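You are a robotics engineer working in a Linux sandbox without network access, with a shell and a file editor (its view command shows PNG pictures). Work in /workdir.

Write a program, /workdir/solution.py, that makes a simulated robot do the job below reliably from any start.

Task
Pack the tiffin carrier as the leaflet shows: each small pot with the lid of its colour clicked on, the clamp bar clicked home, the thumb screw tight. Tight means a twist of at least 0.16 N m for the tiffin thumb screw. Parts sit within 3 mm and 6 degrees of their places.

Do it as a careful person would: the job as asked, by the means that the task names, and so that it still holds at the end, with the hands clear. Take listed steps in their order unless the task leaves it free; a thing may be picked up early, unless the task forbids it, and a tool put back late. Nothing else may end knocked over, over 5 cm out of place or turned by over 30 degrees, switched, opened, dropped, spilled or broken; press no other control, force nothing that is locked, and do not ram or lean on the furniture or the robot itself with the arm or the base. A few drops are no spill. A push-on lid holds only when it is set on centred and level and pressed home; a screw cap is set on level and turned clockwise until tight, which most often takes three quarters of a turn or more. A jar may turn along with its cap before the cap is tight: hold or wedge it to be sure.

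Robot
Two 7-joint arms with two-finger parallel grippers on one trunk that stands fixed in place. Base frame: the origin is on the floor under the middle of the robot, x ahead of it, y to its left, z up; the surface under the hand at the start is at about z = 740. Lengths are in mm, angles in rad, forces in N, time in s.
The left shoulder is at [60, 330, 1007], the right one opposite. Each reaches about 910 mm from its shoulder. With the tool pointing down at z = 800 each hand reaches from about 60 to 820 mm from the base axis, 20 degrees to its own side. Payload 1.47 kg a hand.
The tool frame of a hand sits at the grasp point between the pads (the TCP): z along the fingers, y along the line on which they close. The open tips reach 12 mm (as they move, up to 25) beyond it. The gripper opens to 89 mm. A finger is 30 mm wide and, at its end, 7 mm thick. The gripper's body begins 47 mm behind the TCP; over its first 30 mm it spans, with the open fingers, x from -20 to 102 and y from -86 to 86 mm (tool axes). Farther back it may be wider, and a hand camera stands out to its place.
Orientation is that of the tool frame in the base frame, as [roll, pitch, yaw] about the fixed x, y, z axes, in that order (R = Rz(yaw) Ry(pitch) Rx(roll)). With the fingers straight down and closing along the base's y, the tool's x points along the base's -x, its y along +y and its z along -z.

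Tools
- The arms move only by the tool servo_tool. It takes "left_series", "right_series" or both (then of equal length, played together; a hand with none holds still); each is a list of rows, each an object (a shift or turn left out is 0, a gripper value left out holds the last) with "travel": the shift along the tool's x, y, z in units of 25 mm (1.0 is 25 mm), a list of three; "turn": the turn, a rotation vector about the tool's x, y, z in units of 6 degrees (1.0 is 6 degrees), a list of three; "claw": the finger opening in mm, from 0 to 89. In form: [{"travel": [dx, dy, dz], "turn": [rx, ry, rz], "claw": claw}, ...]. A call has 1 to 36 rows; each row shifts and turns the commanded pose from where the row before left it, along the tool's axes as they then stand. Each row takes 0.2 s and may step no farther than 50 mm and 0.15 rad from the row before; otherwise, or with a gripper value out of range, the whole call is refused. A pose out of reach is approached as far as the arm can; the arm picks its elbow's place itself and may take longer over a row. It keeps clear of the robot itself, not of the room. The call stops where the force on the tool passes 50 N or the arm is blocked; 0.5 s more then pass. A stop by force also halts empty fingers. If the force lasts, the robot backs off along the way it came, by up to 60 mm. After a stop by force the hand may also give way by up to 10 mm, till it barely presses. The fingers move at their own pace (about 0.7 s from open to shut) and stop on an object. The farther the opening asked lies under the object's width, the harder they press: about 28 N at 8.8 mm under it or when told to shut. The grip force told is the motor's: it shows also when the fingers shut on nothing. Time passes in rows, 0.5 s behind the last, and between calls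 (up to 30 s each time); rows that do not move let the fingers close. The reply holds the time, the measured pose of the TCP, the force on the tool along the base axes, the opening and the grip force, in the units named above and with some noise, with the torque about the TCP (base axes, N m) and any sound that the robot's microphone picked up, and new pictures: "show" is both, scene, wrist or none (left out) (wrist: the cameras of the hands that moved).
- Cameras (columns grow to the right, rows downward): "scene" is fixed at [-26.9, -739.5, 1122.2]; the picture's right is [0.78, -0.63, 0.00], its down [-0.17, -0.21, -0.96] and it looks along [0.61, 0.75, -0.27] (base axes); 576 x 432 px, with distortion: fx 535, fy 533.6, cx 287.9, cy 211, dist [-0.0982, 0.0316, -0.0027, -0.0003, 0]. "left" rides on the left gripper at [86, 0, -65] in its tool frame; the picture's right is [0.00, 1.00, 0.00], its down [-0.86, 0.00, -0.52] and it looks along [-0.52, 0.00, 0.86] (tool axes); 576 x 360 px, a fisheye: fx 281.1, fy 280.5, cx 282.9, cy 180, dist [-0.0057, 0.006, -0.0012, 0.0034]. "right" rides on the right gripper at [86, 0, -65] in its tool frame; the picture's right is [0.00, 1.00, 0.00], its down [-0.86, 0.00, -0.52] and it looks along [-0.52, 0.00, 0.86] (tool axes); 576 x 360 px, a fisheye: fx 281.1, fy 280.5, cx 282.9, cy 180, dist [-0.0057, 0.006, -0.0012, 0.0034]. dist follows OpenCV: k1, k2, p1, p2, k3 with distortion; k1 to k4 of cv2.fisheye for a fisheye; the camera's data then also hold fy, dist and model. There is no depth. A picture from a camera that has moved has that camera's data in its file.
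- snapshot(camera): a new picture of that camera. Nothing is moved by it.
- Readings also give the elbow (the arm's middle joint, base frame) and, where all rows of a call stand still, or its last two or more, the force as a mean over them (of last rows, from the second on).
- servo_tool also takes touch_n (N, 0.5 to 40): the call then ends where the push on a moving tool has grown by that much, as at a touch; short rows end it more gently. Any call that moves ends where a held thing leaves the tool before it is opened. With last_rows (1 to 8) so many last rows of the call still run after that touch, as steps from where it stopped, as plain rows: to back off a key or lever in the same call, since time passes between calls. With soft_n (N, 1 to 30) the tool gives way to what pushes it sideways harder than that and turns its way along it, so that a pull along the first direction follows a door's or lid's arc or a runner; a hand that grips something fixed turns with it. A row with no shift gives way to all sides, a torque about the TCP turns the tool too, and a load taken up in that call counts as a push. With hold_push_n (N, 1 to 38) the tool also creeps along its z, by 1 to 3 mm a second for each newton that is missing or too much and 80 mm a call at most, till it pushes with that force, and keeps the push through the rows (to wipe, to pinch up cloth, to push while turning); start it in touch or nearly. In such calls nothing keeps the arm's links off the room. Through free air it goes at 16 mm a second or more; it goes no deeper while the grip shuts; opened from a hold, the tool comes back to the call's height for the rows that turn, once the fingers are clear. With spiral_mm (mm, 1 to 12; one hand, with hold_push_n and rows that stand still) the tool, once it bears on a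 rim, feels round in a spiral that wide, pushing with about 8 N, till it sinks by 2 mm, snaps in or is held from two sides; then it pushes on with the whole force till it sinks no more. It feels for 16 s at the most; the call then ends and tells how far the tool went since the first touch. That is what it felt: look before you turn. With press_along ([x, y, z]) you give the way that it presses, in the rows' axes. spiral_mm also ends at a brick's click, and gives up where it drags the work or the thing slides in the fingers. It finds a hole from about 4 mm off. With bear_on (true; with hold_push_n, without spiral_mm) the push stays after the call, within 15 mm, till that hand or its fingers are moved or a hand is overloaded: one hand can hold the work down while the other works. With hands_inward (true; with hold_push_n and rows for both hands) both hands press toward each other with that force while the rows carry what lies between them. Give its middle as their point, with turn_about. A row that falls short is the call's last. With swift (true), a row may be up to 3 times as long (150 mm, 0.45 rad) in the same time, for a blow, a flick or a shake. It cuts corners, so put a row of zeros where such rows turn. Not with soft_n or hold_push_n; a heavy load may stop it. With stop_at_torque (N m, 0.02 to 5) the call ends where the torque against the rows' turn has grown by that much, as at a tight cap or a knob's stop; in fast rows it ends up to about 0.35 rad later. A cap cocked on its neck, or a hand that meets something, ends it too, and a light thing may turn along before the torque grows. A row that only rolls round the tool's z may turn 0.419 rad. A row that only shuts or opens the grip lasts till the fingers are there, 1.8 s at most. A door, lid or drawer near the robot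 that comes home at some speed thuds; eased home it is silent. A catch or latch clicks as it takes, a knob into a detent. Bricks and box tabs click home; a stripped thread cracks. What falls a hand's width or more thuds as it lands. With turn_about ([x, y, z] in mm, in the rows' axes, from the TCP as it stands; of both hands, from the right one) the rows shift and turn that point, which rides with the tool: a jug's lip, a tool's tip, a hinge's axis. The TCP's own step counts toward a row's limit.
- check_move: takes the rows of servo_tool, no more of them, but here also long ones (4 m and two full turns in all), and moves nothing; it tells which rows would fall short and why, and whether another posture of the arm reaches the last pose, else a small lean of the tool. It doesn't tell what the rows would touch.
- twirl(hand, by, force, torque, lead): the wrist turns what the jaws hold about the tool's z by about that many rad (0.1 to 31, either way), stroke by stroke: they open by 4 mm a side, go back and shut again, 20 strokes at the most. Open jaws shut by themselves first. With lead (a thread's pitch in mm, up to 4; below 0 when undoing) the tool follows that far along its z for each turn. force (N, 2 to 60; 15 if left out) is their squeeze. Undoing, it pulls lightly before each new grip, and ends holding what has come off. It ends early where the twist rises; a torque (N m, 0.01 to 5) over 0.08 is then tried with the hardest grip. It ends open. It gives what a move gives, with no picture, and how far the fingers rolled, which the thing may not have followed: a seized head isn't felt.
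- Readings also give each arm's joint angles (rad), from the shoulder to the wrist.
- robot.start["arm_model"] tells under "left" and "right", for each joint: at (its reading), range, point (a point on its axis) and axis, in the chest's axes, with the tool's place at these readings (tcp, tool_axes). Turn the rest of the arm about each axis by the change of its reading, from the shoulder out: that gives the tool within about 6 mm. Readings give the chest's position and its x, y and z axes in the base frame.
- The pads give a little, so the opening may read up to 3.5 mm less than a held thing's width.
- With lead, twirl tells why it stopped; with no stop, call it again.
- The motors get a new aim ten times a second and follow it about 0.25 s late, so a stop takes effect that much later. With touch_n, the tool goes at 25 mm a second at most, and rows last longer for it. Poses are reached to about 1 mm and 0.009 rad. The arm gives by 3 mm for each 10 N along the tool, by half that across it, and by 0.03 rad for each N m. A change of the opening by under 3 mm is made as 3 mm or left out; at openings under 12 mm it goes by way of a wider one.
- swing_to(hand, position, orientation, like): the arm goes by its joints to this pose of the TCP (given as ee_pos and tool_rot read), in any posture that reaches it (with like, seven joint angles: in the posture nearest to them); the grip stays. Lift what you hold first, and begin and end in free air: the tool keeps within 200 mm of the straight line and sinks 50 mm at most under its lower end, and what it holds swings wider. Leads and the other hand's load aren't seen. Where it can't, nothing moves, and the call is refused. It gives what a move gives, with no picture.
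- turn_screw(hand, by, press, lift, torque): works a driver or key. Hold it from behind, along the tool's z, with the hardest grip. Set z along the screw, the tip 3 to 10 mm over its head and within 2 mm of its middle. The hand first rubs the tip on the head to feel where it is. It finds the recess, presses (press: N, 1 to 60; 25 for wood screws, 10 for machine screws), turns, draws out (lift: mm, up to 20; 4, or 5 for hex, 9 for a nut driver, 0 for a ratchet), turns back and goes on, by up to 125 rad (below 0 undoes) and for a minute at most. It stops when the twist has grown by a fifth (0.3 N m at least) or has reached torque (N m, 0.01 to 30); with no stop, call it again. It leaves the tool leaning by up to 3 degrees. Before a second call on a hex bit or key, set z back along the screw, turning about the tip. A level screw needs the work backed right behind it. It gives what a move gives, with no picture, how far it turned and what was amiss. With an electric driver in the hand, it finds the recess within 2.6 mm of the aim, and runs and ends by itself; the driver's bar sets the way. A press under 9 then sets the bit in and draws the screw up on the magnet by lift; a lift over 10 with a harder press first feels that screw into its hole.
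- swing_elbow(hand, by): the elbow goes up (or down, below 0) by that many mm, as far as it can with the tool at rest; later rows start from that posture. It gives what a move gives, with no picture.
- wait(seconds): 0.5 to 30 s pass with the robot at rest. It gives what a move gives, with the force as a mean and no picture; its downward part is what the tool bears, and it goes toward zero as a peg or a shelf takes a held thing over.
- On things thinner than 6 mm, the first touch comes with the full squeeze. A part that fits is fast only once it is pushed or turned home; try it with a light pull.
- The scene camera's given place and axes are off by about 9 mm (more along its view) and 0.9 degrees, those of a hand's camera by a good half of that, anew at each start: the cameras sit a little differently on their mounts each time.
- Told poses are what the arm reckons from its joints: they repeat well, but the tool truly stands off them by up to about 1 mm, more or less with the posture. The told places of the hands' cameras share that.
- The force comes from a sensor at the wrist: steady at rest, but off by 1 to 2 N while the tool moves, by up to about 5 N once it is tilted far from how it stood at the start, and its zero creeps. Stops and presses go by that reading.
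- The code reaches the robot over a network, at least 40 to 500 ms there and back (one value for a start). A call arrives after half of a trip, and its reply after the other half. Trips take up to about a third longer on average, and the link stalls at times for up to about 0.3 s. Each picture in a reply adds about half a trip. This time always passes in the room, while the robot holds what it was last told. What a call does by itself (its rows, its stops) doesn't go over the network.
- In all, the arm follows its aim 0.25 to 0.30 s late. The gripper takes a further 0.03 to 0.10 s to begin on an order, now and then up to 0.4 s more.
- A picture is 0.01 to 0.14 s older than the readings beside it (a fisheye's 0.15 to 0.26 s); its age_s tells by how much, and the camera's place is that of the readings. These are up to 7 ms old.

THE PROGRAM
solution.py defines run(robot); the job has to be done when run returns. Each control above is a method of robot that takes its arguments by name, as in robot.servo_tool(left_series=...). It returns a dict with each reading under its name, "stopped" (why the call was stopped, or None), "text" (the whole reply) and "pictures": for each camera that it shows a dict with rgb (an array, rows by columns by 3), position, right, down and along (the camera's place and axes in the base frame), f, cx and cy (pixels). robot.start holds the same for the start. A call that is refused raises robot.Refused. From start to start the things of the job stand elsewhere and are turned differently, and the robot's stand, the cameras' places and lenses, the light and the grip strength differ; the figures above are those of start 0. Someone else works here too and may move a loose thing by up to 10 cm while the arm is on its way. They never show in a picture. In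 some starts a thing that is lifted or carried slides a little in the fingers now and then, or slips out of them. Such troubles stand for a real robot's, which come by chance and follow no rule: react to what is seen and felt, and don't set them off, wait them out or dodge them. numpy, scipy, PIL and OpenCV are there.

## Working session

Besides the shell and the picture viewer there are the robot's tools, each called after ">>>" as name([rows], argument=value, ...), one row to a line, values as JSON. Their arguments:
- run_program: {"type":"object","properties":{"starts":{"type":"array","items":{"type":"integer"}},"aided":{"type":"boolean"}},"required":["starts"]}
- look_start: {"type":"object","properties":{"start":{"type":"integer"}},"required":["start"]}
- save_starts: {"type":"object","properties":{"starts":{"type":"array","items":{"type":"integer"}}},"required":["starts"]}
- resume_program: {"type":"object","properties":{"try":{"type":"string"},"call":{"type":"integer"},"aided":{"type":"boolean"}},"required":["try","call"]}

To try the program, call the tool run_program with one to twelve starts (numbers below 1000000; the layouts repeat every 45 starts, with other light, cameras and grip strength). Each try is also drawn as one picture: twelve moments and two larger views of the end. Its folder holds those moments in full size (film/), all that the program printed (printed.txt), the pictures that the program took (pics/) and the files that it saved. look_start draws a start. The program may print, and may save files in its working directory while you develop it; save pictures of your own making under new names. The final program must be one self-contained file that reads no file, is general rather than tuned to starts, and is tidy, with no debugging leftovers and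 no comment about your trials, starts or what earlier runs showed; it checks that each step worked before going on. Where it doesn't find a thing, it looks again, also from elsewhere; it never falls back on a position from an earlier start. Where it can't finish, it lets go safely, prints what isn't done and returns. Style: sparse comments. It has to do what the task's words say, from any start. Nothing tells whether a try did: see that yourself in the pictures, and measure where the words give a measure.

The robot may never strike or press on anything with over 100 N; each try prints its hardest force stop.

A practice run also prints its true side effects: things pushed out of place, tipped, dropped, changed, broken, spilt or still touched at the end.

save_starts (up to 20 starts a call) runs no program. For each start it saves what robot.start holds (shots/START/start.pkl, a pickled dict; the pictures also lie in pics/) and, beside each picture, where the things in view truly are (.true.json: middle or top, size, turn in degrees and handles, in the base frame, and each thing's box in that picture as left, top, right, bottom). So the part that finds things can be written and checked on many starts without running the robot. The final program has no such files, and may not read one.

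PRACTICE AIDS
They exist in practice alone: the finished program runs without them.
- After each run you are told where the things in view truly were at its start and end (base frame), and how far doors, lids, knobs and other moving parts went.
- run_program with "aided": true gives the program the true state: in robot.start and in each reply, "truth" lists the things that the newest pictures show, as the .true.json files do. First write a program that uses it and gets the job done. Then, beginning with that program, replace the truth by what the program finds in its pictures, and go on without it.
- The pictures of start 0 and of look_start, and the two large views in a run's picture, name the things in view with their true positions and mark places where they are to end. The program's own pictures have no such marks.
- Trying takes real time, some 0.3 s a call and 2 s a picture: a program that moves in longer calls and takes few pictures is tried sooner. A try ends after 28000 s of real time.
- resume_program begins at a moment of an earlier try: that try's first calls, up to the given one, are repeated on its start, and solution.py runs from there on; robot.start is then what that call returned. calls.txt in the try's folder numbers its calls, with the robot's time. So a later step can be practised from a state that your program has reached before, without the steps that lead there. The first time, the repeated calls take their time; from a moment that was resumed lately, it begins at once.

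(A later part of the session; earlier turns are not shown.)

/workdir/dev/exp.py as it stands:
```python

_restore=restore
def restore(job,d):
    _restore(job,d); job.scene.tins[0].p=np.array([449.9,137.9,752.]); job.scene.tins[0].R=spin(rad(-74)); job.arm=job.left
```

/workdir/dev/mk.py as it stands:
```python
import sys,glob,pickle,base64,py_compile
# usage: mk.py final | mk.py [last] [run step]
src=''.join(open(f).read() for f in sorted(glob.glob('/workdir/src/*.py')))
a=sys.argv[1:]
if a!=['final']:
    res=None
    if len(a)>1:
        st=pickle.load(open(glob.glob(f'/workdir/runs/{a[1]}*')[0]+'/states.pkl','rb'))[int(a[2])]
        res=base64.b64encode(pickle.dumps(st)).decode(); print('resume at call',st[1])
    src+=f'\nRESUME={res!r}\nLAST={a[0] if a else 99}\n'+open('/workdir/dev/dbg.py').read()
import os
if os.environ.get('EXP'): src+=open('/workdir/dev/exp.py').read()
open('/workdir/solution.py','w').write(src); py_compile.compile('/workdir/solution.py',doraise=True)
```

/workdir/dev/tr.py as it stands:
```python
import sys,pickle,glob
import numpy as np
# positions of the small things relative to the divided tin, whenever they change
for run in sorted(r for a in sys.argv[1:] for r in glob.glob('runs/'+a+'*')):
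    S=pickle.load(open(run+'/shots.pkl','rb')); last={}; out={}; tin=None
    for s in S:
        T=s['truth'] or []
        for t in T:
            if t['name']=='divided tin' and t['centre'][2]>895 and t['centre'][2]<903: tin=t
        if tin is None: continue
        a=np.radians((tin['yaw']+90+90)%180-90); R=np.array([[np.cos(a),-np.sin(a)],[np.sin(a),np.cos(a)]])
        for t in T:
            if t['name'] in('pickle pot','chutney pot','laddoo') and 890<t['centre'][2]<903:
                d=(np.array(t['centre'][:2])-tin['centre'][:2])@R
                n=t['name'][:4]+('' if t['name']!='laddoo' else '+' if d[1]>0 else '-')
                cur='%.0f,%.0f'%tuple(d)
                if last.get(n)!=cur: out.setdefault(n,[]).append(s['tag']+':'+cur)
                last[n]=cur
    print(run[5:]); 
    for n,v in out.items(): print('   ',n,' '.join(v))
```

>>> run_program(starts=[106,138,148,149,110,112,114,115], aided=true)

```text
start 106: the program ran to its end; ended at 993 s after 463 calls; force stops 0; side effects: none; picture: runs/054_start106/film.png
truly, at the start (base frame, mm): rice tin middle [516.0, 309.0, 774.0], turned -153.0 degrees; dal tin middle [461.0, 505.0, 774.0], turned -67.0 degrees; egg curry tin middle [294.0, 480.0, 774.0], turned 85.0 degrees; divided tin middle [320.0, 315.0, 774.0], turned -90.0 degrees; chutney pot middle [275.0, -64.0, 764.0], turned 14.0 degrees; laddoo middle [433.0, -186.0, 768.0], turned 145.0 degrees; pickle pot middle [398.0, -113.0, 764.0], turned 88.0 degrees; laddoo middle [239.0, 17.0, 768.0], turned 15.0 degrees; tiffin lid middle [514.0, -22.0, 765.0], turned 5.0 degrees; chutney pot lid middle [269.0, 194.0, 758.0], turned 121.0 degrees; pickle pot lid middle [411.0, 19.0, 758.0], turned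 87.0 degrees; tiffin clamp bar middle [485.0, -205.0, 770.0], turned -90.0 degrees; tiffin thumb screw middle [368.0, -227.0, 767.0], turned 115.0 degrees; tiffin frame middle [450.0, 140.0, 856.0], turned -90.0 degrees; tiffin parts board middle [400.0, 140.0, 757.0], turned -90.0 degrees; tiffin leaflet middle [763.0, 123.0, 873.0], turned -87.0 degrees
truly, at the end (base frame, mm): rice tin middle [449.0, 139.0, 780.0], turned -90.0 degrees; dal tin middle [449.0, 139.0, 820.0], turned 90.0 degrees; egg curry tin middle [449.0, 139.0, 860.0], turned 91.0 degrees; divided tin middle [449.0, 139.0, 900.0], turned -90.0 degrees; chutney pot middle [482.0, 139.0, 895.0], turned -35.0 degrees; laddoo middle [448.0, 106.0, 899.0], turned -145.0 degrees; pickle pot middle [414.0, 139.0, 895.0], turned 57.0 degrees; laddoo middle [449.0, 172.0, 899.0], turned 45.0 degrees; tiffin lid middle [449.0, 139.0, 931.0], turned -25.0 degrees; chutney pot lid middle [482.0, 139.0, 904.0], turned 62.0 degrees; pickle pot lid middle [414.0, 139.0, 904.0], turned 177.0 degrees; tiffin clamp bar middle [449.0, 140.0, 957.0], turned -90.0 degrees; tiffin thumb screw middle [449.0, 140.0, 964.0], turned -76.0 degrees; tiffin frame middle [449.0, 140.0, 856.0], turned -90.0 degrees; tiffin parts board middle [400.0, 140.0, 757.0], turned -90.0 degrees
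  !! set_aside
steps done 17 calls 463 shots 98 1131s

start 138: the program ran to its end; ended at 1282 s after 540 calls; force stops 0; side effects: none; picture: runs/054_start138/film.png
truly, at the start (base frame, mm): rice tin middle [557.0, 250.0, 774.0], turned 79.0 degrees; dal tin middle [500.0, 449.0, 774.0], turned -70.0 degrees; egg curry tin middle [320.0, 440.0, 774.0], turned -90.0 degrees; divided tin middle [296.0, 277.0, 774.0], turned -13.0 degrees; chutney pot middle [405.0, -317.0, 764.0], turned 18.0 degrees; laddoo middle [239.0, -39.0, 768.0], turned 81.0 degrees; pickle pot middle [257.0, -160.0, 764.0], turned -76.0 degrees; laddoo middle [290.0, -407.0, 758.0], turned 101.0 degrees; tiffin lid middle [474.0, -59.0, 765.0], turned 83.0 degrees; chutney pot lid middle [267.0, -285.0, 758.0], turned -168.0 degrees; pickle pot lid middle [400.0, -200.0, 758.0], turned 121.0 degrees; tiffin clamp bar middle [485.0, -255.0, 770.0], turned -90.0 degrees; tiffin thumb screw middle [320.0, -403.0, 754.0], turned 48.0 degrees; tiffin frame middle [450.0, 90.0, 856.0], turned -90.0 degrees; tiffin parts board middle [400.0, 90.0, 757.0], turned -90.0 degrees
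truly, at the end (base frame, mm): rice tin middle [449.0, 88.0, 780.0], turned 88.0 degrees; dal tin middle [449.0, 87.0, 820.0], turned -91.0 degrees; egg curry tin middle [448.0, 88.0, 860.0], turned -91.0 degrees; divided tin middle [448.0, 88.0, 900.0], turned -91.0 degrees; chutney pot middle [481.0, 88.0, 895.0], turned 17.0 degrees; laddoo middle [445.0, 56.0, 899.0], turned 120.0 degrees; pickle pot middle [414.0, 89.0, 895.0], turned -88.0 degrees; laddoo middle [447.0, 122.0, 900.0], turned 162.0 degrees; tiffin lid middle [448.0, 89.0, 931.0], turned 43.0 degrees; chutney pot lid middle [481.0, 88.0, 904.0], turned -180.0 degrees; pickle pot lid middle [414.0, 89.0, 904.0], turned 109.0 degrees; tiffin clamp bar middle [449.0, 89.0, 957.0], turned -91.0 degrees; tiffin thumb screw middle [449.0, 89.0, 964.0], turned -136.0 degrees
  !! set_aside
  !! TROUBLE 363 the second laddoo does not sit in its place
Trouble: the second laddoo does not sit in its place
  !! set_aside
steps done 17 calls 540 shots 109 1448s

start 148: the program ran to its end; ended at 1015 s after 453 calls; force stops 0; side effects: none; picture: runs/054_start148/film.png
truly, at the start (base frame, mm): rice tin middle [506.0, 270.0, 774.0], turned 169.0 degrees; dal tin middle [549.0, 442.0, 774.0], turned -171.0 degrees; egg curry tin middle [327.0, 483.0, 772.0], turned -143.0 degrees; divided tin middle [310.0, 169.0, 774.0], turned 93.0 degrees; chutney pot middle [290.0, -233.0, 764.0], turned -109.0 degrees; laddoo middle [311.0, -388.0, 768.0], turned 1.0 degrees; pickle pot middle [257.0, -122.0, 764.0], turned 87.0 degrees; laddoo middle [350.0, -252.0, 768.0], turned -114.0 degrees; tiffin lid middle [513.0, -146.0, 765.0], turned -86.0 degrees; chutney pot lid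 middle [265.0, 46.0, 758.0], turned 98.0 degrees; pickle pot lid middle [409.0, -367.0, 758.0], turned 11.0 degrees; tiffin clamp bar middle [485.0, -305.0, 770.0], turned -90.0 degrees; tiffin thumb screw middle [254.0, -363.0, 767.0], turned 92.0 degrees; tiffin frame middle [450.0, 40.0, 856.0], turned -90.0 degrees; tiffin parts board middle [400.0, 40.0, 757.0], turned -90.0 degrees; tiffin leaflet middle [795.0, 60.0, 873.0], turned -91.0 degrees
truly, at the end (base frame, mm): rice tin middle [450.0, 39.0, 780.0], turned 89.0 degrees; dal tin middle [449.0, 39.0, 820.0], turned -92.0 degrees; egg curry tin middle [449.0, 39.0, 860.0], turned 89.0 degrees; divided tin middle [449.0, 40.0, 900.0], turned 89.0 degrees; chutney pot middle [482.0, 39.0, 895.0], turned -130.0 degrees; laddoo middle [449.0, 7.0, 899.0], turned 72.0 degrees; pickle pot middle [415.0, 41.0, 895.0], turned 76.0 degrees; laddoo middle [450.0, 74.0, 899.0], turned -35.0 degrees; tiffin lid middle [449.0, 40.0, 931.0], turned -106.0 degrees; chutney pot lid middle [482.0, 39.0, 904.0], turned 37.0 degrees; pickle pot lid middle [415.0, 41.0, 904.0], turned 11.0 degrees; tiffin clamp bar middle [450.0, 40.0, 957.0], turned -91.0 degrees; tiffin thumb screw middle [450.0, 40.0, 964.0], turned -76.0 degrees
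steps done 17 calls 453 shots 96 1183s

start 149: the program ran to its end; ended at 1053 s after 449 calls; force stops 0; side effects: none; picture: runs/054_start149/film.png
truly, at the start (base frame, mm): rice tin middle [485.0, 165.0, 774.0], turned -90.0 degrees; dal tin middle [492.0, 397.0, 774.0], turned 139.0 degrees; egg curry tin middle [301.0, 429.0, 773.0], turned 10.0 degrees; divided tin middle [274.0, 146.0, 774.0], turned 91.0 degrees; chutney pot middle [369.0, -361.0, 764.0], turned -144.0 degrees; laddoo middle [302.0, -202.0, 768.0], turned -29.0 degrees; pickle pot middle [308.0, 20.0, 764.0], turned -36.0 degrees; laddoo middle [240.0, -307.0, 768.0], turned 110.0 degrees; tiffin lid middle [479.0, -207.0, 765.0], turned 94.0 degrees; chutney pot lid middle [246.0, -77.0, 758.0], turned -13.0 degrees; pickle pot lid middle [404.0, -426.0, 758.0], turned 174.0 degrees; tiffin clamp bar middle [485.0, -355.0, 770.0], turned -90.0 degrees; tiffin thumb screw middle [215.0, -187.0, 751.0], turned 157.0 degrees; tiffin frame middle [450.0, -10.0, 856.0], turned -90.0 degrees; tiffin parts board middle [400.0, -10.0, 757.0], turned -90.0 degrees; tiffin leaflet middle [787.0, 13.0, 873.0], turned -91.0 degrees
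truly, at the end (base frame, mm): rice tin middle [448.0, -11.0, 780.0], turned -92.0 degrees; dal tin middle [448.0, -11.0, 820.0], turned 89.0 degrees; egg curry tin middle [448.0, -11.0, 860.0], turned -92.0 degrees; divided tin middle [448.0, -11.0, 900.0], turned 88.0 degrees; chutney pot middle [480.0, -13.0, 895.0], turned 173.0 degrees; laddoo middle [450.0, 22.0, 899.0], turned 39.0 degrees; pickle pot middle [414.0, -10.0, 895.0], turned -79.0 degrees; laddoo middle [445.0, -44.0, 899.0], turned -163.0 degrees; tiffin lid middle [448.0, -11.0, 931.0], turned 84.0 degrees; chutney pot lid middle [480.0, -13.0, 904.0], turned -66.0 degrees; pickle pot lid middle [414.0, -10.0, 904.0], turned -179.0 degrees; tiffin clamp bar middle [449.0, -11.0, 957.0], turned 88.0 degrees; tiffin thumb screw middle [449.0, -11.0, 964.0], turned -25.0 degrees
steps done 17 calls 449 shots 97 1355s

start 110: the program ran to its end; ended at 1077 s after 509 calls; force stops 0; side effects: none; picture: runs/054_start110/film.png
truly, at the start (base frame, mm): rice tin middle [601.0, 303.0, 774.0], turned -9.0 degrees; dal tin middle [621.0, 483.0, 774.0], turned -109.0 degrees; egg curry tin middle [423.0, 548.0, 774.0], turned 7.0 degrees; divided tin middle [413.0, 351.0, 774.0], turned -177.0 degrees; chutney pot middle [433.0, -134.0, 764.0], turned 129.0 degrees; laddoo middle [363.0, -261.0, 768.0], turned 152.0 degrees; pickle pot middle [399.0, 208.0, 764.0], turned -32.0 degrees; laddoo middle [438.0, 106.0, 768.0], turned -24.0 degrees; tiffin lid middle [585.0, -40.0, 765.0], turned -90.0 degrees; chutney pot lid middle [524.0, -201.0, 758.0], turned 75.0 degrees; pickle pot lid middle [361.0, 47.0, 758.0], turned -73.0 degrees; tiffin clamp bar middle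 [585.0, -205.0, 770.0], turned -90.0 degrees; tiffin thumb screw middle [397.0, -38.0, 767.0], turned 82.0 degrees; tiffin frame middle [550.0, 140.0, 856.0], turned -90.0 degrees; tiffin parts board middle [500.0, 140.0, 757.0], turned -90.0 degrees
truly, at the end (base frame, mm): rice tin middle [548.0, 140.0, 780.0], turned 89.0 degrees; dal tin middle [548.0, 140.0, 820.0], turned -91.0 degrees; egg curry tin middle [548.0, 139.0, 860.0], turned -90.0 degrees; divided tin middle [548.0, 139.0, 900.0], turned 90.0 degrees; tiffin lid middle [548.0, 140.0, 931.0], turned -60.0 degrees; tiffin clamp bar middle [549.0, 140.0, 957.0], turned 89.0 degrees; tiffin thumb screw middle [549.0, 140.0, 964.0], turned 101.0 degrees
  !! set_aside
  !! TROUBLE 234 stopped in row 21 (right hand): the held thing left the tool; the commanded pose is now the measured
Trouble: stopped in row 21 (right hand): the held thing left the tool; the commanded pose is now the measured one
  !! set_aside
  !! set_aside
steps done 17 calls 509 shots 105 1253s

start 112: the program ran to its end; ended at 1148 s after 471 calls; force stops 0; side effects: none; picture: runs/054_start112/film.png
truly, at the start (base frame, mm): rice tin middle [573.0, 381.0, 774.0], turned -179.0 degrees; dal tin middle [610.0, 586.0, 774.0], turned 75.0 degrees; egg curry tin middle [447.0, 525.0, 774.0], turned -5.0 degrees; divided tin middle [420.0, 365.0, 774.0], turned -90.0 degrees; chutney pot middle [460.0, -54.0, 764.0], turned 166.0 degrees; laddoo middle [364.0, -14.0, 768.0], turned -2.0 degrees; pickle pot middle [371.0, 140.0, 764.0], turned -178.0 degrees; laddoo middle [345.0, -138.0, 768.0], turned -162.0 degrees; tiffin lid middle [585.0, 10.0, 765.0], turned -90.0 degrees; chutney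 pot lid middle [393.0, 216.0, 758.0], turned 136.0 degrees; pickle pot lid middle [354.0, -226.0, 758.0], turned 76.0 degrees; tiffin clamp bar middle [585.0, -155.0, 770.0], turned -90.0 degrees; tiffin thumb screw middle [409.0, 54.0, 767.0], turned -170.0 degrees; tiffin frame middle [550.0, 190.0, 856.0], turned -90.0 degrees; tiffin parts board middle [500.0, 190.0, 757.0], turned -90.0 degrees; tiffin leaflet middle [787.0, 151.0, 873.0], turned -92.0 degrees
truly, at the end (base frame, mm): rice tin middle [548.0, 189.0, 780.0], turned -93.0 degrees; dal tin middle [547.0, 189.0, 820.0], turned 87.0 degrees; egg curry tin middle [547.0, 189.0, 860.0], turned 87.0 degrees; divided tin middle [547.0, 189.0, 900.0], turned -93.0 degrees; tiffin lid middle [547.0, 188.0, 932.0], turned -60.0 degrees; tiffin clamp bar middle [548.0, 189.0, 957.0], turned 87.0 degrees; tiffin thumb screw middle [548.0, 189.0, 964.0], turned 105.0 degrees; tiffin frame middle [548.0, 189.0, 856.0], turned -93.0 degrees; tiffin parts board middle [500.0, 190.0, 757.0], turned -90.0 degrees
  !! set_aside
steps done 17 calls 471 shots 103 1315s

start 114: the program ran to its end; ended at 1119 s after 480 calls; force stops 0; side effects: none; picture: runs/054_start114/film.png
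truly, at the start (base frame, mm): rice tin middle [593.0, 221.0, 774.0], turned 12.0 degrees; dal tin middle [562.0, 402.0, 774.0], turned -157.0 degrees; egg curry tin middle [343.0, 390.0, 774.0], turned -3.0 degrees; divided tin middle [396.0, 207.0, 774.0], turned 86.0 degrees; chutney pot middle [344.0, 79.0, 764.0], turned -9.0 degrees; laddoo middle [454.0, -82.0, 768.0], turned 108.0 degrees; pickle pot middle [294.0, -370.0, 764.0], turned -132.0 degrees; laddoo middle [331.0, -17.0, 768.0], turned -37.0 degrees; tiffin lid middle [622.0, -140.0, 764.0], turned -5.0 degrees; chutney pot lid middle [401.0, 30.0, 758.0], turned -21.0 degrees; pickle pot lid middle [395.0, -47.0, 758.0], turned -70.0 degrees; tiffin clamp bar middle [535.0, -305.0, 770.0], turned -90.0 degrees; tiffin thumb screw middle [329.0, -112.0, 767.0], turned 143.0 degrees; tiffin frame middle [500.0, 40.0, 856.0], turned -90.0 degrees; tiffin parts board middle [450.0, 40.0, 757.0], turned -90.0 degrees
truly, at the end (base frame, mm): rice tin middle [498.0, 39.0, 780.0], turned 91.0 degrees; dal tin middle [498.0, 38.0, 820.0], turned -89.0 degrees; egg curry tin middle [498.0, 38.0, 860.0], turned -90.0 degrees; divided tin middle [498.0, 39.0, 900.0], turned 89.0 degrees; chutney pot middle [530.0, 38.0, 895.0], turned -59.0 degrees; pickle pot middle [463.0, 39.0, 895.0], turned -127.0 degrees; laddoo middle [498.0, 72.0, 899.0], turned 14.0 degrees; tiffin lid middle [497.0, 39.0, 931.0], turned -155.0 degrees; pickle pot lid middle [463.0, 39.0, 904.0], turned -63.0 degrees; tiffin clamp bar middle [498.0, 40.0, 957.0], turned -90.0 degrees; tiffin thumb screw middle [498.0, 40.0, 964.0], turned 78.0 degrees
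  !! set_aside
steps done 17 calls 480 shots 105 1308s

start 115: the program ran to its end; ended at 1062 s after 505 calls; force stops 0; side effects: none; picture: runs/054_start115/film.png
truly, at the start (base frame, mm): rice tin middle [547.0, 274.0, 774.0], turned -1.0 degrees; dal tin middle [515.0, 496.0, 774.0], turned -113.0 degrees; egg curry tin middle [335.0, 472.0, 774.0], turned 178.0 degrees; divided tin middle [392.0, 250.0, 774.0], turned 89.0 degrees; chutney pot middle [315.0, 112.0, 764.0], turned 30.0 degrees; laddoo middle [376.0, -315.0, 768.0], turned -51.0 degrees; pickle pot middle [410.0, -243.0, 764.0], turned 75.0 degrees; laddoo middle [305.0, 8.0, 768.0], turned 129.0 degrees; tiffin lid middle [556.0, -64.0, 765.0], turned -13.0 degrees; chutney pot lid middle [285.0, -180.0, 758.0], turned 52.0 degrees; pickle pot lid middle [245.0, -268.0, 758.0], turned -74.0 degrees; tiffin clamp bar middle [485.0, -255.0, 770.0], turned -90.0 degrees; tiffin thumb screw middle [321.0, -119.0, 767.0], turned 105.0 degrees; tiffin frame middle [450.0, 90.0, 856.0], turned -90.0 degrees; tiffin parts board middle [400.0, 90.0, 757.0], turned -90.0 degrees; tiffin leaflet middle [785.0, 93.0, 873.0], turned -82.0 degrees
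truly, at the end (base frame, mm): rice tin middle [450.0, 90.0, 780.0], turned 90.0 degrees; dal tin middle [450.0, 89.0, 820.0], turned -90.0 degrees; egg curry tin middle [450.0, 89.0, 860.0], turned 90.0 degrees; divided tin middle [450.0, 90.0, 900.0], turned 90.0 degrees; laddoo middle [450.0, 57.0, 899.0], turned 60.0 degrees; pickle pot middle [416.0, 89.0, 895.0], turned 64.0 degrees; laddoo middle [449.0, 124.0, 899.0], turned -139.0 degrees; tiffin lid middle [450.0, 89.0, 931.0], turned -62.0 degrees; chutney pot lid middle [482.0, 90.0, 904.0], turned 20.0 degrees; pickle pot lid middle [416.0, 89.0, 904.0], turned -143.0 degrees; tiffin clamp bar middle [450.0, 90.0, 957.0], turned -90.0 degrees; tiffin thumb screw middle [450.0, 90.0, 964.0], turned -74.0 degrees
  !! TROUBLE 63 stopped in row 5 (left hand): the held thing left the tool; the commanded pose is now the measured o
Trouble: stopped in row 5 (left hand): the held thing left the tool; the commanded pose is now the measured one
  !! TROUBLE 381 stopped in row 4 (right hand): the held thing left the tool; the commanded pose is now the measured 
Trouble: stopped in row 4 (right hand): the held thing left the tool; the commanded pose is now the measured one
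steps done 17 calls 505 shots 109 1287s
```

```bash
cd /workdir; python3 dev/lp.py 054 | cut -c5-200 | sed 's/ hp \[.*\] w / w /; s/ F \[.*\] |/ |/'; python3 dev/tr.py 054_start138 054_start110 054_start112 054_start114 054_start149| cut -c1-200; grep -h lifted runs/054_start106/log.txt runs/054_start149/log.txt | cut -c11-100
```

```text
start106 295 r yaw -90 w 32.4 hand  34.2,-0.7 got  33.6,-0.3 dz  1.2 - | seen  33.0,-0.8 true  33.0,-0.2 True
start106 316 r yaw -90 w 32.1 hand  32.8,-0.0 got  32.7, 0.2 dz  0.8 - | seen  33.0, 0.6 true  33.0, 0.1 True
start110 302 l yaw  89 w 32.8 hand  32.7,-0.6 got  32.7,-0.7 dz  1.9 - | seen  33.9,-0.6 true  34.0,-0.8 True
start110 345 l yaw  90 w 32.1 hand  32.0, 0.2 got  32.5, 0.2 dz  2.2 - | seen  32.3, 0.1 true  32.0, 0.2 True
start112 297 l yaw  88 w 31.9 hand  32.8, 0.3 got  31.9,-0.2 dz  1.5 - | seen  33.1, 0.2 true  33.0, 0.4 True
start112 318 l yaw  87 w 32.5 hand  32.1,-0.2 got  32.8, 0.5 dz  1.1 - | seen  32.1, 0.0 true  32.0, 0.3 True
start114 314 r yaw -90 w 32.8 hand  32.2, 0.3 got  32.0, 0.6 dz  1.9 - | seen  32.1, 0.2 true  32.0, 0.2 True
start114 335 r yaw -90 w 31.9 hand  33.4,-0.1 got  33.0,-0.0 dz  1.5 - | seen  33.3, 0.2 true  34.0, 0.1 True
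start115 332 r yaw -90 w 32.4 hand  33.1,-0.5 got  33.4,-0.5 dz  1.8 - | seen  32.5, 0.2 true  33.0, 0.9 True
start115 353 r yaw -90 w 32.4 hand  33.7,-0.0 got  33.4, 0.1 dz  1.6 - | seen  34.4, 0.2 true  35.0,-0.2 True
start138 301 r yaw -91 w 32.5 hand  32.3,-1.0 got  32.6,-0.9 dz  2.0 - | seen  32.8,-2.0 true  33.0,-1.6 True
start138 323 r yaw -91 w 32.5 hand  34.1, 0.9 got  32.4, 0.6 dz  1.3 - | seen  31.9, 2.5 true  31.0, 2.5 False
start138 359 r yaw -91 w 32.5 hand  34.4, 0.9 got  33.6, 1.0 dz  1.0 - | seen  36.2, 0.6 true  37.0, 0.4 False
start138 396 r yaw -90 w 31.9 hand  33.2, 0.6 got  31.8, 0.7 dz  1.5 - | seen  34.5, 1.7 true  34.0, 1.3 True
start148 294 r yaw -90 w 32.0 hand  33.6,-0.2 got  33.9, 0.0 dz  1.2 - | seen  33.0,-0.0 true  33.0, 0.2 True
start148 317 r yaw -91 w 32.4 hand  34.4,-0.1 got  33.4,-0.4 dz  2.0 - | seen  34.4,-0.3 true  35.0, 0.3 True
start149 294 r yaw -92 w 32.4 hand  33.5,-0.8 got  33.8,-0.4 dz  1.7 - | seen  33.0,-1.7 true  33.1,-1.7 True
start149 317 r yaw -93 w 32.4 hand  33.7, 0.0 got  33.6,-0.2 dz  2.8 - | seen  33.5,-1.0 true  33.1,-0.6 True
32.95692638 33.2770796  33.34169318] [0.6517294  1.04735388 1.33300163] 1.0740126410946487 0.43680805028891756
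054_start110
    pick c160:-32,0 c203:-33,0 c221:-35,1 c281:-34,1 c349:-35,0 c450:-34,0
    chut c181:35,-1 c221:34,-1 c273:33,-1 c450:34,-1
    ladd- c306:-1,-34 c450:0,-34
    ladd+ c349:0,32
054_start112
    pick c176:-33,-1 c218:-32,-2 c236:-32,-0 c269:-33,-0 c277:-34,1 c322:-35,-0
    chut c197:33,-0 c236:34,-1 c269:33,0 c322:33,-1 c411:34,-1
    ladd- c301:0,-33 c353:0,-34 c439:0,-33
    ladd+ c322:-0,32 c411:1,32
054_start114
    pick c178:-34,0 c220:-35,0 c237:-36,1 c287:-36,0 c295:-34,0 c318:-35,0 c369:-34,0 c445:-34,-1
    chut c199:34,-1 c237:33,0 c287:32,1 c369:33,0 c445:33,1
    ladd- c318:0,-32 c445:1,-32
    ladd+ c339:0,34 c445:-1,34
054_start138
    pick c181:-32,0 c229:-33,0 c246:-33,-1 c363:-33,0 c484:-34,0 c511:-34,-1
    chut c205:33,-0 c246:34,-0 c267:34,1 c282:33,1 c363:33,2 c484:33,1
    ladd- c305:-1,-33 c363:-1,-32
    ladd+ c327:-3,31 c363:-1,37 c400:-2,34 c511:-3,34
054_start149
    pick c185:-33,-0 c298:-34,-0 c351:-33,0 c390:-34,0 c421:-34,-0
    chut c206:33,-1 c258:33,0 c275:32,-1 c351:32,-0 c373:32,1 c390:32,-0 c421:32,-1
    ladd- c298:-2,-33 c351:-1,-33 c421:-2,-33
    ladd+ c321:1,33 c351:1,34 c421:1,33
 rice tin by [-50.9   0.   54.9] inward [-49.9  -0.1]
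 dal tin by [ -0.1 -34.   55.1] inward [  0.  -33.4]
 egg curry tin by [40.2 -9.  54.9] inward [40.  -8.5]
 divided tin by [14.  -0.7 55.1] inward [14.1  0. ]
 pickle pot by [-0.2 -0.4 55.5] inward [0. 0.]
 chutney pot by [17.6 -1.1 55.1] inward [17.2  0. ]
 pickle pot lid by [-0.4 -0.3 54.8] inward [0. 0.]
 chutney pot lid by [25.4  0.2 55.6] inward [25.5  0. ]
 first laddoo by [-0.5  0.  54.9] inward [0. 0.]
 second laddoo by [52.9  0.7 54.6] inward [53.2  0.1]
 lid by [-48.1  -0.7  54.2] inward [-48.1  -0.1]
 clamp bar by [-0.4 -0.4 24.9] inward [-28.8  24.9]
 thumb screw by [-0.3 -0.3 24.7] inward [-0.   4.9]
 thumb screw by [ 0.3 -0.4 24.9] inward [0. 0.]
 rice tin by [-17.    0.   54.6] inward [-18.5  -0. ]
 dal tin by [-25.6 -76.8  53.5] inward [-25.6 -76.2]
 egg curry tin by [  33.5 -104.1   54.6] inward [  33.5 -103.3]
 divided tin by [60.7 -0.1 55.5] inward [60.2  0. ]
 pickle pot by [ 0.3 -0.8 54.5] inward [0. 0.]
 chutney pot by [-0.9 -0.  54.9] inward [0. 0.]
 pickle pot lid by [ 0.4 45.9 54.3] inward [-0.  46.1]
 chutney pot lid by [49.8 -1.1 55.3] inward [48.5  0. ]
 first laddoo by [52.9  0.6 56. ] inward [52.3  0. ]
 second laddoo by [ 0.   0.7 55.2] inward [0. 0.]
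 lid by [-13.3  -0.9  54.8] inward [-13.6  -0. ]
 clamp bar by [-0.6 -0.6 25.4] inward [-29.2  23.6]
 thumb screw by [ 1.7 -0.5 24.4] inward [76.1  0.1]
```

```bash
cd /workdir && python3 dev/mk.py final && wc -l solution.py && grep -n "truth\|pickle\.\|open(\|log(" solution.py | head; awk 'length>120' solution.py | wc -l; python3 -m pyflakes solution.py 2>&1 | head; cp solution.py dev/final_055.py
```

```text
1826 solution.py
284:# Tints are log(R/G), log(G/B), balanced on the board's wood. Colours: least and most hue, least saturation.
302:        self.tint, self.paints = -np.diff(np.log(self.rgb + 8), axis=2), {}
0
python3.13: No module named pyflakes
```

>>> run_program(starts=[26,27,28,29,30])

```text
start 26: the program ran to its end; ended at 984 s after 441 calls; force stops 0; side effects: none; picture: runs/055_start26/film.png
truly, at the start (base frame, mm): rice tin middle [485.0, 265.0, 774.0], turned -90.0 degrees; dal tin middle [502.0, 494.0, 774.0], turned 69.0 degrees; egg curry tin middle [327.0, 384.0, 774.0], turned -69.0 degrees; divided tin middle [302.0, 83.0, 774.0], turned 79.0 degrees; chutney pot middle [360.0, -60.0, 764.0], turned -90.0 degrees; laddoo middle [314.0, -280.0, 768.0], turned -22.0 degrees; pickle pot middle [292.0, -68.0, 764.0], turned -171.0 degrees; laddoo middle [323.0, -214.0, 768.0], turned 99.0 degrees; tiffin lid middle [500.0, -87.0, 765.0], turned 83.0 degrees; chutney pot lid middle [253.0, -276.0, 758.0], turned 11.0 degrees; pickle pot lid middle [417.0, -345.0, 756.0], turned -137.0 degrees; tiffin clamp bar middle [485.0, -255.0, 770.0], turned -90.0 degrees; tiffin thumb screw middle [401.0, -283.0, 767.0], turned -110.0 degrees; tiffin frame middle [450.0, 90.0, 856.0], turned -90.0 degrees; tiffin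 parts board middle [400.0, 90.0, 757.0], turned -90.0 degrees
truly, at the end (base frame, mm): rice tin middle [449.0, 89.0, 780.0], turned 89.0 degrees; dal tin middle [449.0, 89.0, 820.0], turned 89.0 degrees; egg curry tin middle [449.0, 89.0, 860.0], turned -91.0 degrees; divided tin middle [449.0, 89.0, 900.0], turned 89.0 degrees; chutney pot middle [481.0, 89.0, 895.0], turned -110.0 degrees; laddoo middle [451.0, 123.0, 899.0], turned 98.0 degrees; pickle pot middle [415.0, 89.0, 895.0], turned 157.0 degrees; laddoo middle [448.0, 57.0, 899.0], turned 167.0 degrees; tiffin lid middle [450.0, 89.0, 931.0], turned 63.0 degrees; chutney pot lid middle [481.0, 89.0, 904.0], turned 0.0 degrees; pickle pot lid middle [415.0, 89.0, 904.0], turned 166.0 degrees; tiffin clamp bar middle [449.0, 90.0, 957.0], turned -91.0 degrees; tiffin thumb screw middle [449.0, 90.0, 964.0], turned -53.0 degrees

start 27: the program ran to its end; ended at 1094 s after 471 calls; force stops 0; side effects: none; picture: runs/055_start27/film.png
truly, at the start (base frame, mm): rice tin middle [485.0, 265.0, 774.0], turned -90.0 degrees; dal tin middle [507.0, 453.0, 774.0], turned 56.0 degrees; egg curry tin middle [294.0, 492.0, 774.0], turned -84.0 degrees; divided tin middle [341.0, 263.0, 774.0], turned 0.0 degrees; chutney pot middle [289.0, 85.0, 764.0], turned -44.0 degrees; laddoo middle [349.0, 6.0, 768.0], turned -134.0 degrees; pickle pot middle [431.0, -318.0, 764.0], turned 23.0 degrees; laddoo middle [418.0, -249.0, 768.0], turned -28.0 degrees; tiffin lid middle [485.0, -90.0, 765.0], turned -90.0 degrees; chutney pot lid middle [363.0, -334.0, 758.0], turned -33.0 degrees; pickle pot lid middle [289.0, 26.0, 758.0], turned 171.0 degrees; tiffin clamp bar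 middle [485.0, -255.0, 770.0], turned -90.0 degrees; tiffin thumb screw middle [355.0, -260.0, 767.0], turned 99.0 degrees; tiffin frame middle [450.0, 90.0, 856.0], turned -90.0 degrees; tiffin parts board middle [400.0, 90.0, 757.0], turned -90.0 degrees; tiffin leaflet middle [730.0, 85.0, 873.0], turned -93.0 degrees
truly, at the end (base frame, mm): rice tin middle [449.0, 88.0, 780.0], turned 89.0 degrees; dal tin middle [450.0, 88.0, 820.0], turned 89.0 degrees; egg curry tin middle [450.0, 88.0, 860.0], turned -90.0 degrees; divided tin middle [451.0, 88.0, 900.0], turned 90.0 degrees; chutney pot middle [484.0, 87.0, 895.0], turned -114.0 degrees; pickle pot middle [417.0, 88.0, 895.0], turned 12.0 degrees; laddoo middle [450.0, 121.0, 899.0], turned 52.0 degrees; tiffin lid middle [450.0, 88.0, 931.0], turned -110.0 degrees; chutney pot lid middle [484.0, 87.0, 904.0], turned 17.0 degrees; pickle pot lid middle [417.0, 88.0, 904.0], turned -179.0 degrees; tiffin clamp bar middle [450.0, 89.0, 957.0], turned -90.0 degrees; tiffin thumb screw middle [450.0, 89.0, 964.0], turned -81.0 degrees

start 28: the program ran to its end; ended at 1233 s after 576 calls; force stops 0; side effects: none; picture: runs/055_start28/film.png
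truly, at the start (base frame, mm): rice tin middle [535.0, 215.0, 774.0], turned -90.0 degrees; dal tin middle [554.0, 402.0, 774.0], turned -55.0 degrees; egg curry tin middle [334.0, 394.0, 774.0], turned -77.0 degrees; divided tin middle [370.0, 215.0, 774.0], turned -90.0 degrees; chutney pot middle [253.0, -245.0, 757.0], turned 81.0 degrees; laddoo middle [385.0, -120.0, 768.0], turned 50.0 degrees; pickle pot middle [454.0, -387.0, 764.0], turned -94.0 degrees; laddoo middle [349.0, -33.0, 768.0], turned -54.0 degrees; tiffin lid middle [627.0, -292.0, 763.0], turned -97.0 degrees; chutney pot lid middle [292.0, 49.0, 758.0], turned 111.0 degrees; pickle pot lid middle [303.0, -131.0, 758.0], turned -12.0 degrees; tiffin clamp bar middle [535.0, -305.0, 770.0], turned -90.0 degrees; tiffin thumb screw middle [463.0, -208.0, 767.0], turned 13.0 degrees; tiffin frame middle [500.0, 40.0, 856.0], turned -90.0 degrees; tiffin parts board middle [450.0, 40.0, 757.0], turned -90.0 degrees; tiffin leaflet middle [810.0, 108.0, 873.0], turned -75.0 degrees
truly, at the end (base frame, mm): rice tin middle [499.0, 39.0, 780.0], turned 88.0 degrees; dal tin middle [498.0, 40.0, 820.0], turned -93.0 degrees; egg curry tin middle [498.0, 40.0, 860.0], turned 88.0 degrees; divided tin middle [498.0, 40.0, 900.0], turned -93.0 degrees; chutney pot middle [253.0, -245.0, 757.0], turned 81.0 degrees; laddoo middle [385.0, -120.0, 768.0], turned 50.0 degrees; pickle pot middle [464.0, 41.0, 895.0], turned -97.0 degrees; laddoo middle [349.0, -33.0, 768.0], turned -54.0 degrees; tiffin lid middle [628.0, -292.0, 763.0], turned -97.0 degrees; chutney pot lid middle [292.0, 49.0, 758.0], turned 111.0 degrees; pickle pot lid middle [303.0, -131.0, 758.0], turned -12.0 degrees; tiffin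 clamp bar middle [535.0, -305.0, 770.0], turned -90.0 degrees; tiffin thumb screw middle [463.0, -208.0, 767.0], turned 13.0 degrees
Trouble: the chutney pot is not found
Trouble: the chutney pot is not found
Trouble: the chutney pot is not found
Trouble: the chutney pot is not found
Trouble: the chutney pot is not found
Trouble: the chutney pot is not found
Trouble: the chutney pot is not found
Trouble: the chutney pot is not found
Not done: the chutney pot in its compartment; the pickle pot lid clicked on; the chutney pot lid clicked on; the closed pots centred; the first laddoo in its place; the second laddoo in its place; the pots still in their places; the lid on; the clamp bar clicked home; the thumb screw in the bar; the thumb screw tight

start 29: the program ran to its end; ended at 1097 s after 473 calls; force stops 0; side effects: none; picture: runs/055_start29/film.png
truly, at the start (base frame, mm): rice tin middle [558.0, 309.0, 774.0], turned -91.0 degrees; dal tin middle [622.0, 514.0, 774.0], turned 68.0 degrees; egg curry tin middle [355.0, 544.0, 774.0], turned -31.0 degrees; divided tin middle [352.0, 330.0, 774.0], turned 135.0 degrees; chutney pot middle [474.0, -181.0, 764.0], turned 12.0 degrees; laddoo middle [455.0, -275.0, 768.0], turned -111.0 degrees; pickle pot middle [298.0, -266.0, 764.0], turned -15.0 degrees; laddoo middle [433.0, -98.0, 768.0], turned -125.0 degrees; tiffin lid middle [535.0, -40.0, 765.0], turned -90.0 degrees; chutney pot lid middle [325.0, 199.0, 758.0], turned 93.0 degrees; pickle pot lid middle [302.0, 59.0, 758.0], turned -171.0 degrees; tiffin clamp bar middle [535.0, -205.0, 770.0], turned -90.0 degrees; tiffin thumb screw middle [424.0, -222.0, 767.0], turned -6.0 degrees; tiffin frame middle [500.0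, 140.0, 856.0], turned -90.0 degrees; tiffin parts board middle [450.0, 140.0, 757.0], turned -90.0 degrees
truly, at the end (base frame, mm): rice tin middle [498.0, 139.0, 780.0], turned 89.0 degrees; dal tin middle [498.0, 139.0, 820.0], turned 89.0 degrees; egg curry tin middle [498.0, 139.0, 860.0], turned -91.0 degrees; divided tin middle [498.0, 138.0, 900.0], turned 89.0 degrees; chutney pot middle [531.0, 138.0, 895.0], turned 1.0 degrees; laddoo middle [500.0, 172.0, 899.0], turned -5.0 degrees; pickle pot middle [464.0, 139.0, 895.0], turned -28.0 degrees; laddoo middle [497.0, 105.0, 899.0], turned -66.0 degrees; tiffin lid middle [497.0, 138.0, 931.0], turned -121.0 degrees; chutney pot lid middle [531.0, 138.0, 904.0], turned 32.0 degrees; pickle pot lid middle [464.0, 139.0, 904.0], turned 158.0 degrees; tiffin clamp bar middle [498.0, 140.0, 957.0], turned -90.0 degrees; tiffin thumb screw middle [498.0, 140.0, 964.0], turned -57.0 degrees; tiffin frame middle [498.0, 140.0, 856.0], turned -90.0 degrees; tiffin parts board middle [450.0, 140.0, 757.0], turned -90.0 degrees

start 30: the program ran to its end; ended at 1059 s after 480 calls; force stops 0; side effects: none; picture: runs/055_start30/film.png
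truly, at the start (base frame, mm): rice tin middle [464.0, 434.0, 774.0], turned -9.0 degrees; dal tin middle [472.0, 602.0, 774.0], turned -80.0 degrees; egg curry tin middle [302.0, 635.0, 772.0], turned -11.0 degrees; divided tin middle [287.0, 224.0, 774.0], turned 100.0 degrees; chutney pot middle [381.0, 76.0, 764.0], turned 8.0 degrees; laddoo middle [400.0, -227.0, 768.0], turned -32.0 degrees; pickle pot middle [253.0, -34.0, 764.0], turned 166.0 degrees; laddoo middle [236.0, -126.0, 768.0], turned 5.0 degrees; tiffin lid middle [555.0, 3.0, 765.0], turned 170.0 degrees; chutney pot lid middle [444.0, 79.0, 758.0], turned -159.0 degrees; pickle pot lid middle [304.0, 30.0, 758.0], turned 103.0 degrees; tiffin clamp bar middle [485.0, -155.0, 770.0], turned -90.0 degrees; tiffin thumb screw middle [284.0, -192.0, 767.0], turned 36.0 degrees; tiffin frame middle [450.0, 190.0, 856.0], turned -90.0 degrees; tiffin parts board middle [400.0, 190.0, 757.0], turned -90.0 degrees; tiffin leaflet middle [746.0, 274.0, 873.0], turned -89.0 degrees
truly, at the end (base frame, mm): rice tin middle [449.0, 189.0, 780.0], turned -91.0 degrees; dal tin middle [449.0, 189.0, 820.0], turned -91.0 degrees; egg curry tin middle [448.0, 189.0, 860.0], turned -91.0 degrees; divided tin middle [448.0, 190.0, 900.0], turned 89.0 degrees; chutney pot middle [482.0, 189.0, 895.0], turned 7.0 degrees; laddoo middle [449.0, 157.0, 899.0], turned 46.0 degrees; pickle pot middle [415.0, 190.0, 895.0], turned 147.0 degrees; laddoo middle [448.0, 223.0, 899.0], turned 53.0 degrees; tiffin lid middle [449.0, 189.0, 931.0], turned 120.0 degrees; chutney pot lid middle [482.0, 189.0, 904.0], turned -21.0 degrees; pickle pot lid middle [415.0, 190.0, 904.0], turned 74.0 degrees; tiffin clamp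 bar middle [449.0, 189.0, 957.0], turned -90.0 degrees; tiffin thumb screw middle [449.0, 189.0, 964.0], turned -7.0 degrees; tiffin frame middle [449.0, 189.0, 856.0], turned -91.0 degrees; tiffin parts board middle [400.0, 190.0, 757.0], turned -90.0 degrees
```

```bash
cd /workdir; ls; ls runs | tail -20; ls runs/055_start28 runs/055_start28/pics | head -60; cat runs/055_start28/printed.txt | head -60
```

```text
__pycache__
dev
pics
runs
shots
solution.py
src
src_029
src_038
src_043
src_046
src_050
src_052
src_054
src_old
start0
053_start104
053_start106
053_start107
053_start108
053_start109
053_start111
053_start113
054_start106
054_start110
054_start112
054_start114
054_start115
054_start138
054_start148
054_start149
055_start26
055_start27
055_start28
055_start29
055_start30
runs/055_start28:
calls.txt
film
film.png
pics
printed.txt
solution.py

runs/055_start28/pics:
000_left.json
000_left.png
000_right.json
000_right.png
000_scene.json
000_scene.png
006_left.json
006_left.png
009_left.json
009_left.png
011_left.json
011_left.png
017_right.json
017_right.png
019_right.json
019_right.png
022_right.json
022_right.png
024_right.json
024_right.png
027_right.json
027_right.png
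031_right.json
031_right.png
033_right.json
033_right.png
036_right.json
036_right.png
040_right.json
040_right.png
043_right.json
043_right.png
049_left.json
049_left.png
052_left.json
052_left.png
055_left.json
055_left.png
059_left.json
059_left.png
062_left.json
062_left.png
067_right.json
067_right.png
070_right.json
070_right.png
072_right.json
072_right.png
075_right.json
075_right.png
077_right.json
Trouble: the chutney pot is not found
Trouble: the chutney pot is not found
Trouble: the chutney pot is not found
Trouble: the chutney pot is not found
Trouble: the chutney pot is not found
Trouble: the chutney pot is not found
Trouble: the chutney pot is not found
Trouble: the chutney pot is not found
Not done: the chutney pot in its compartment; the pickle pot lid clicked on; the chutney pot lid clicked on; the closed pots centred; the first laddoo in its place; the second laddoo in its place; the pots still in their places; the lid on; the clamp bar clicked home; the thumb screw in the bar; the thumb screw tight
```

>>> look_start(start=28)

```text
clock: 0.0
left_ee_pos: [423.4, 187.1, 1042.3]
left_tool_rot: [-3.141, 0.0, -3.141]
left_ft_force: [0.0, 0.0, 0.0]
left_torque: [0.0, 0.0, 0.0]
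left_width: 88.8
left_grasp_force: 0.0
left_joint angles: [0.681, -0.312, -0.264, 2.131, -0.084, 1.314, -2.691]
left_elbow: [36.0, 367.0, 1301.0]
right_ee_pos: [398.6, -235.4, 1095.8]
right_tool_rot: [3.14, 0.0, -3.14]
right_ft_force: [0.0, 0.0, 0.0]
right_torque: [0.0, 0.0, 0.0]
right_width: 88.8
right_grasp_force: 0.1
right_joint angles: [1.349, -0.66, -0.74, 2.059, -0.426, 1.597, -2.431]
right_elbow: [62.0, -483.2, 1261.9]
chest position: [0.0, -0.0, 1006.8]
chest axes: [[1.0, 0.0004, 0.0], [-0.0004, 1.0, 0.0], [0.0, 0.0, 1.0]]
pictures: runs/056_start28/pics/000_scene.png, runs/056_start28/pics/000_right.png, runs/056_start28/pics/000_left.png
```

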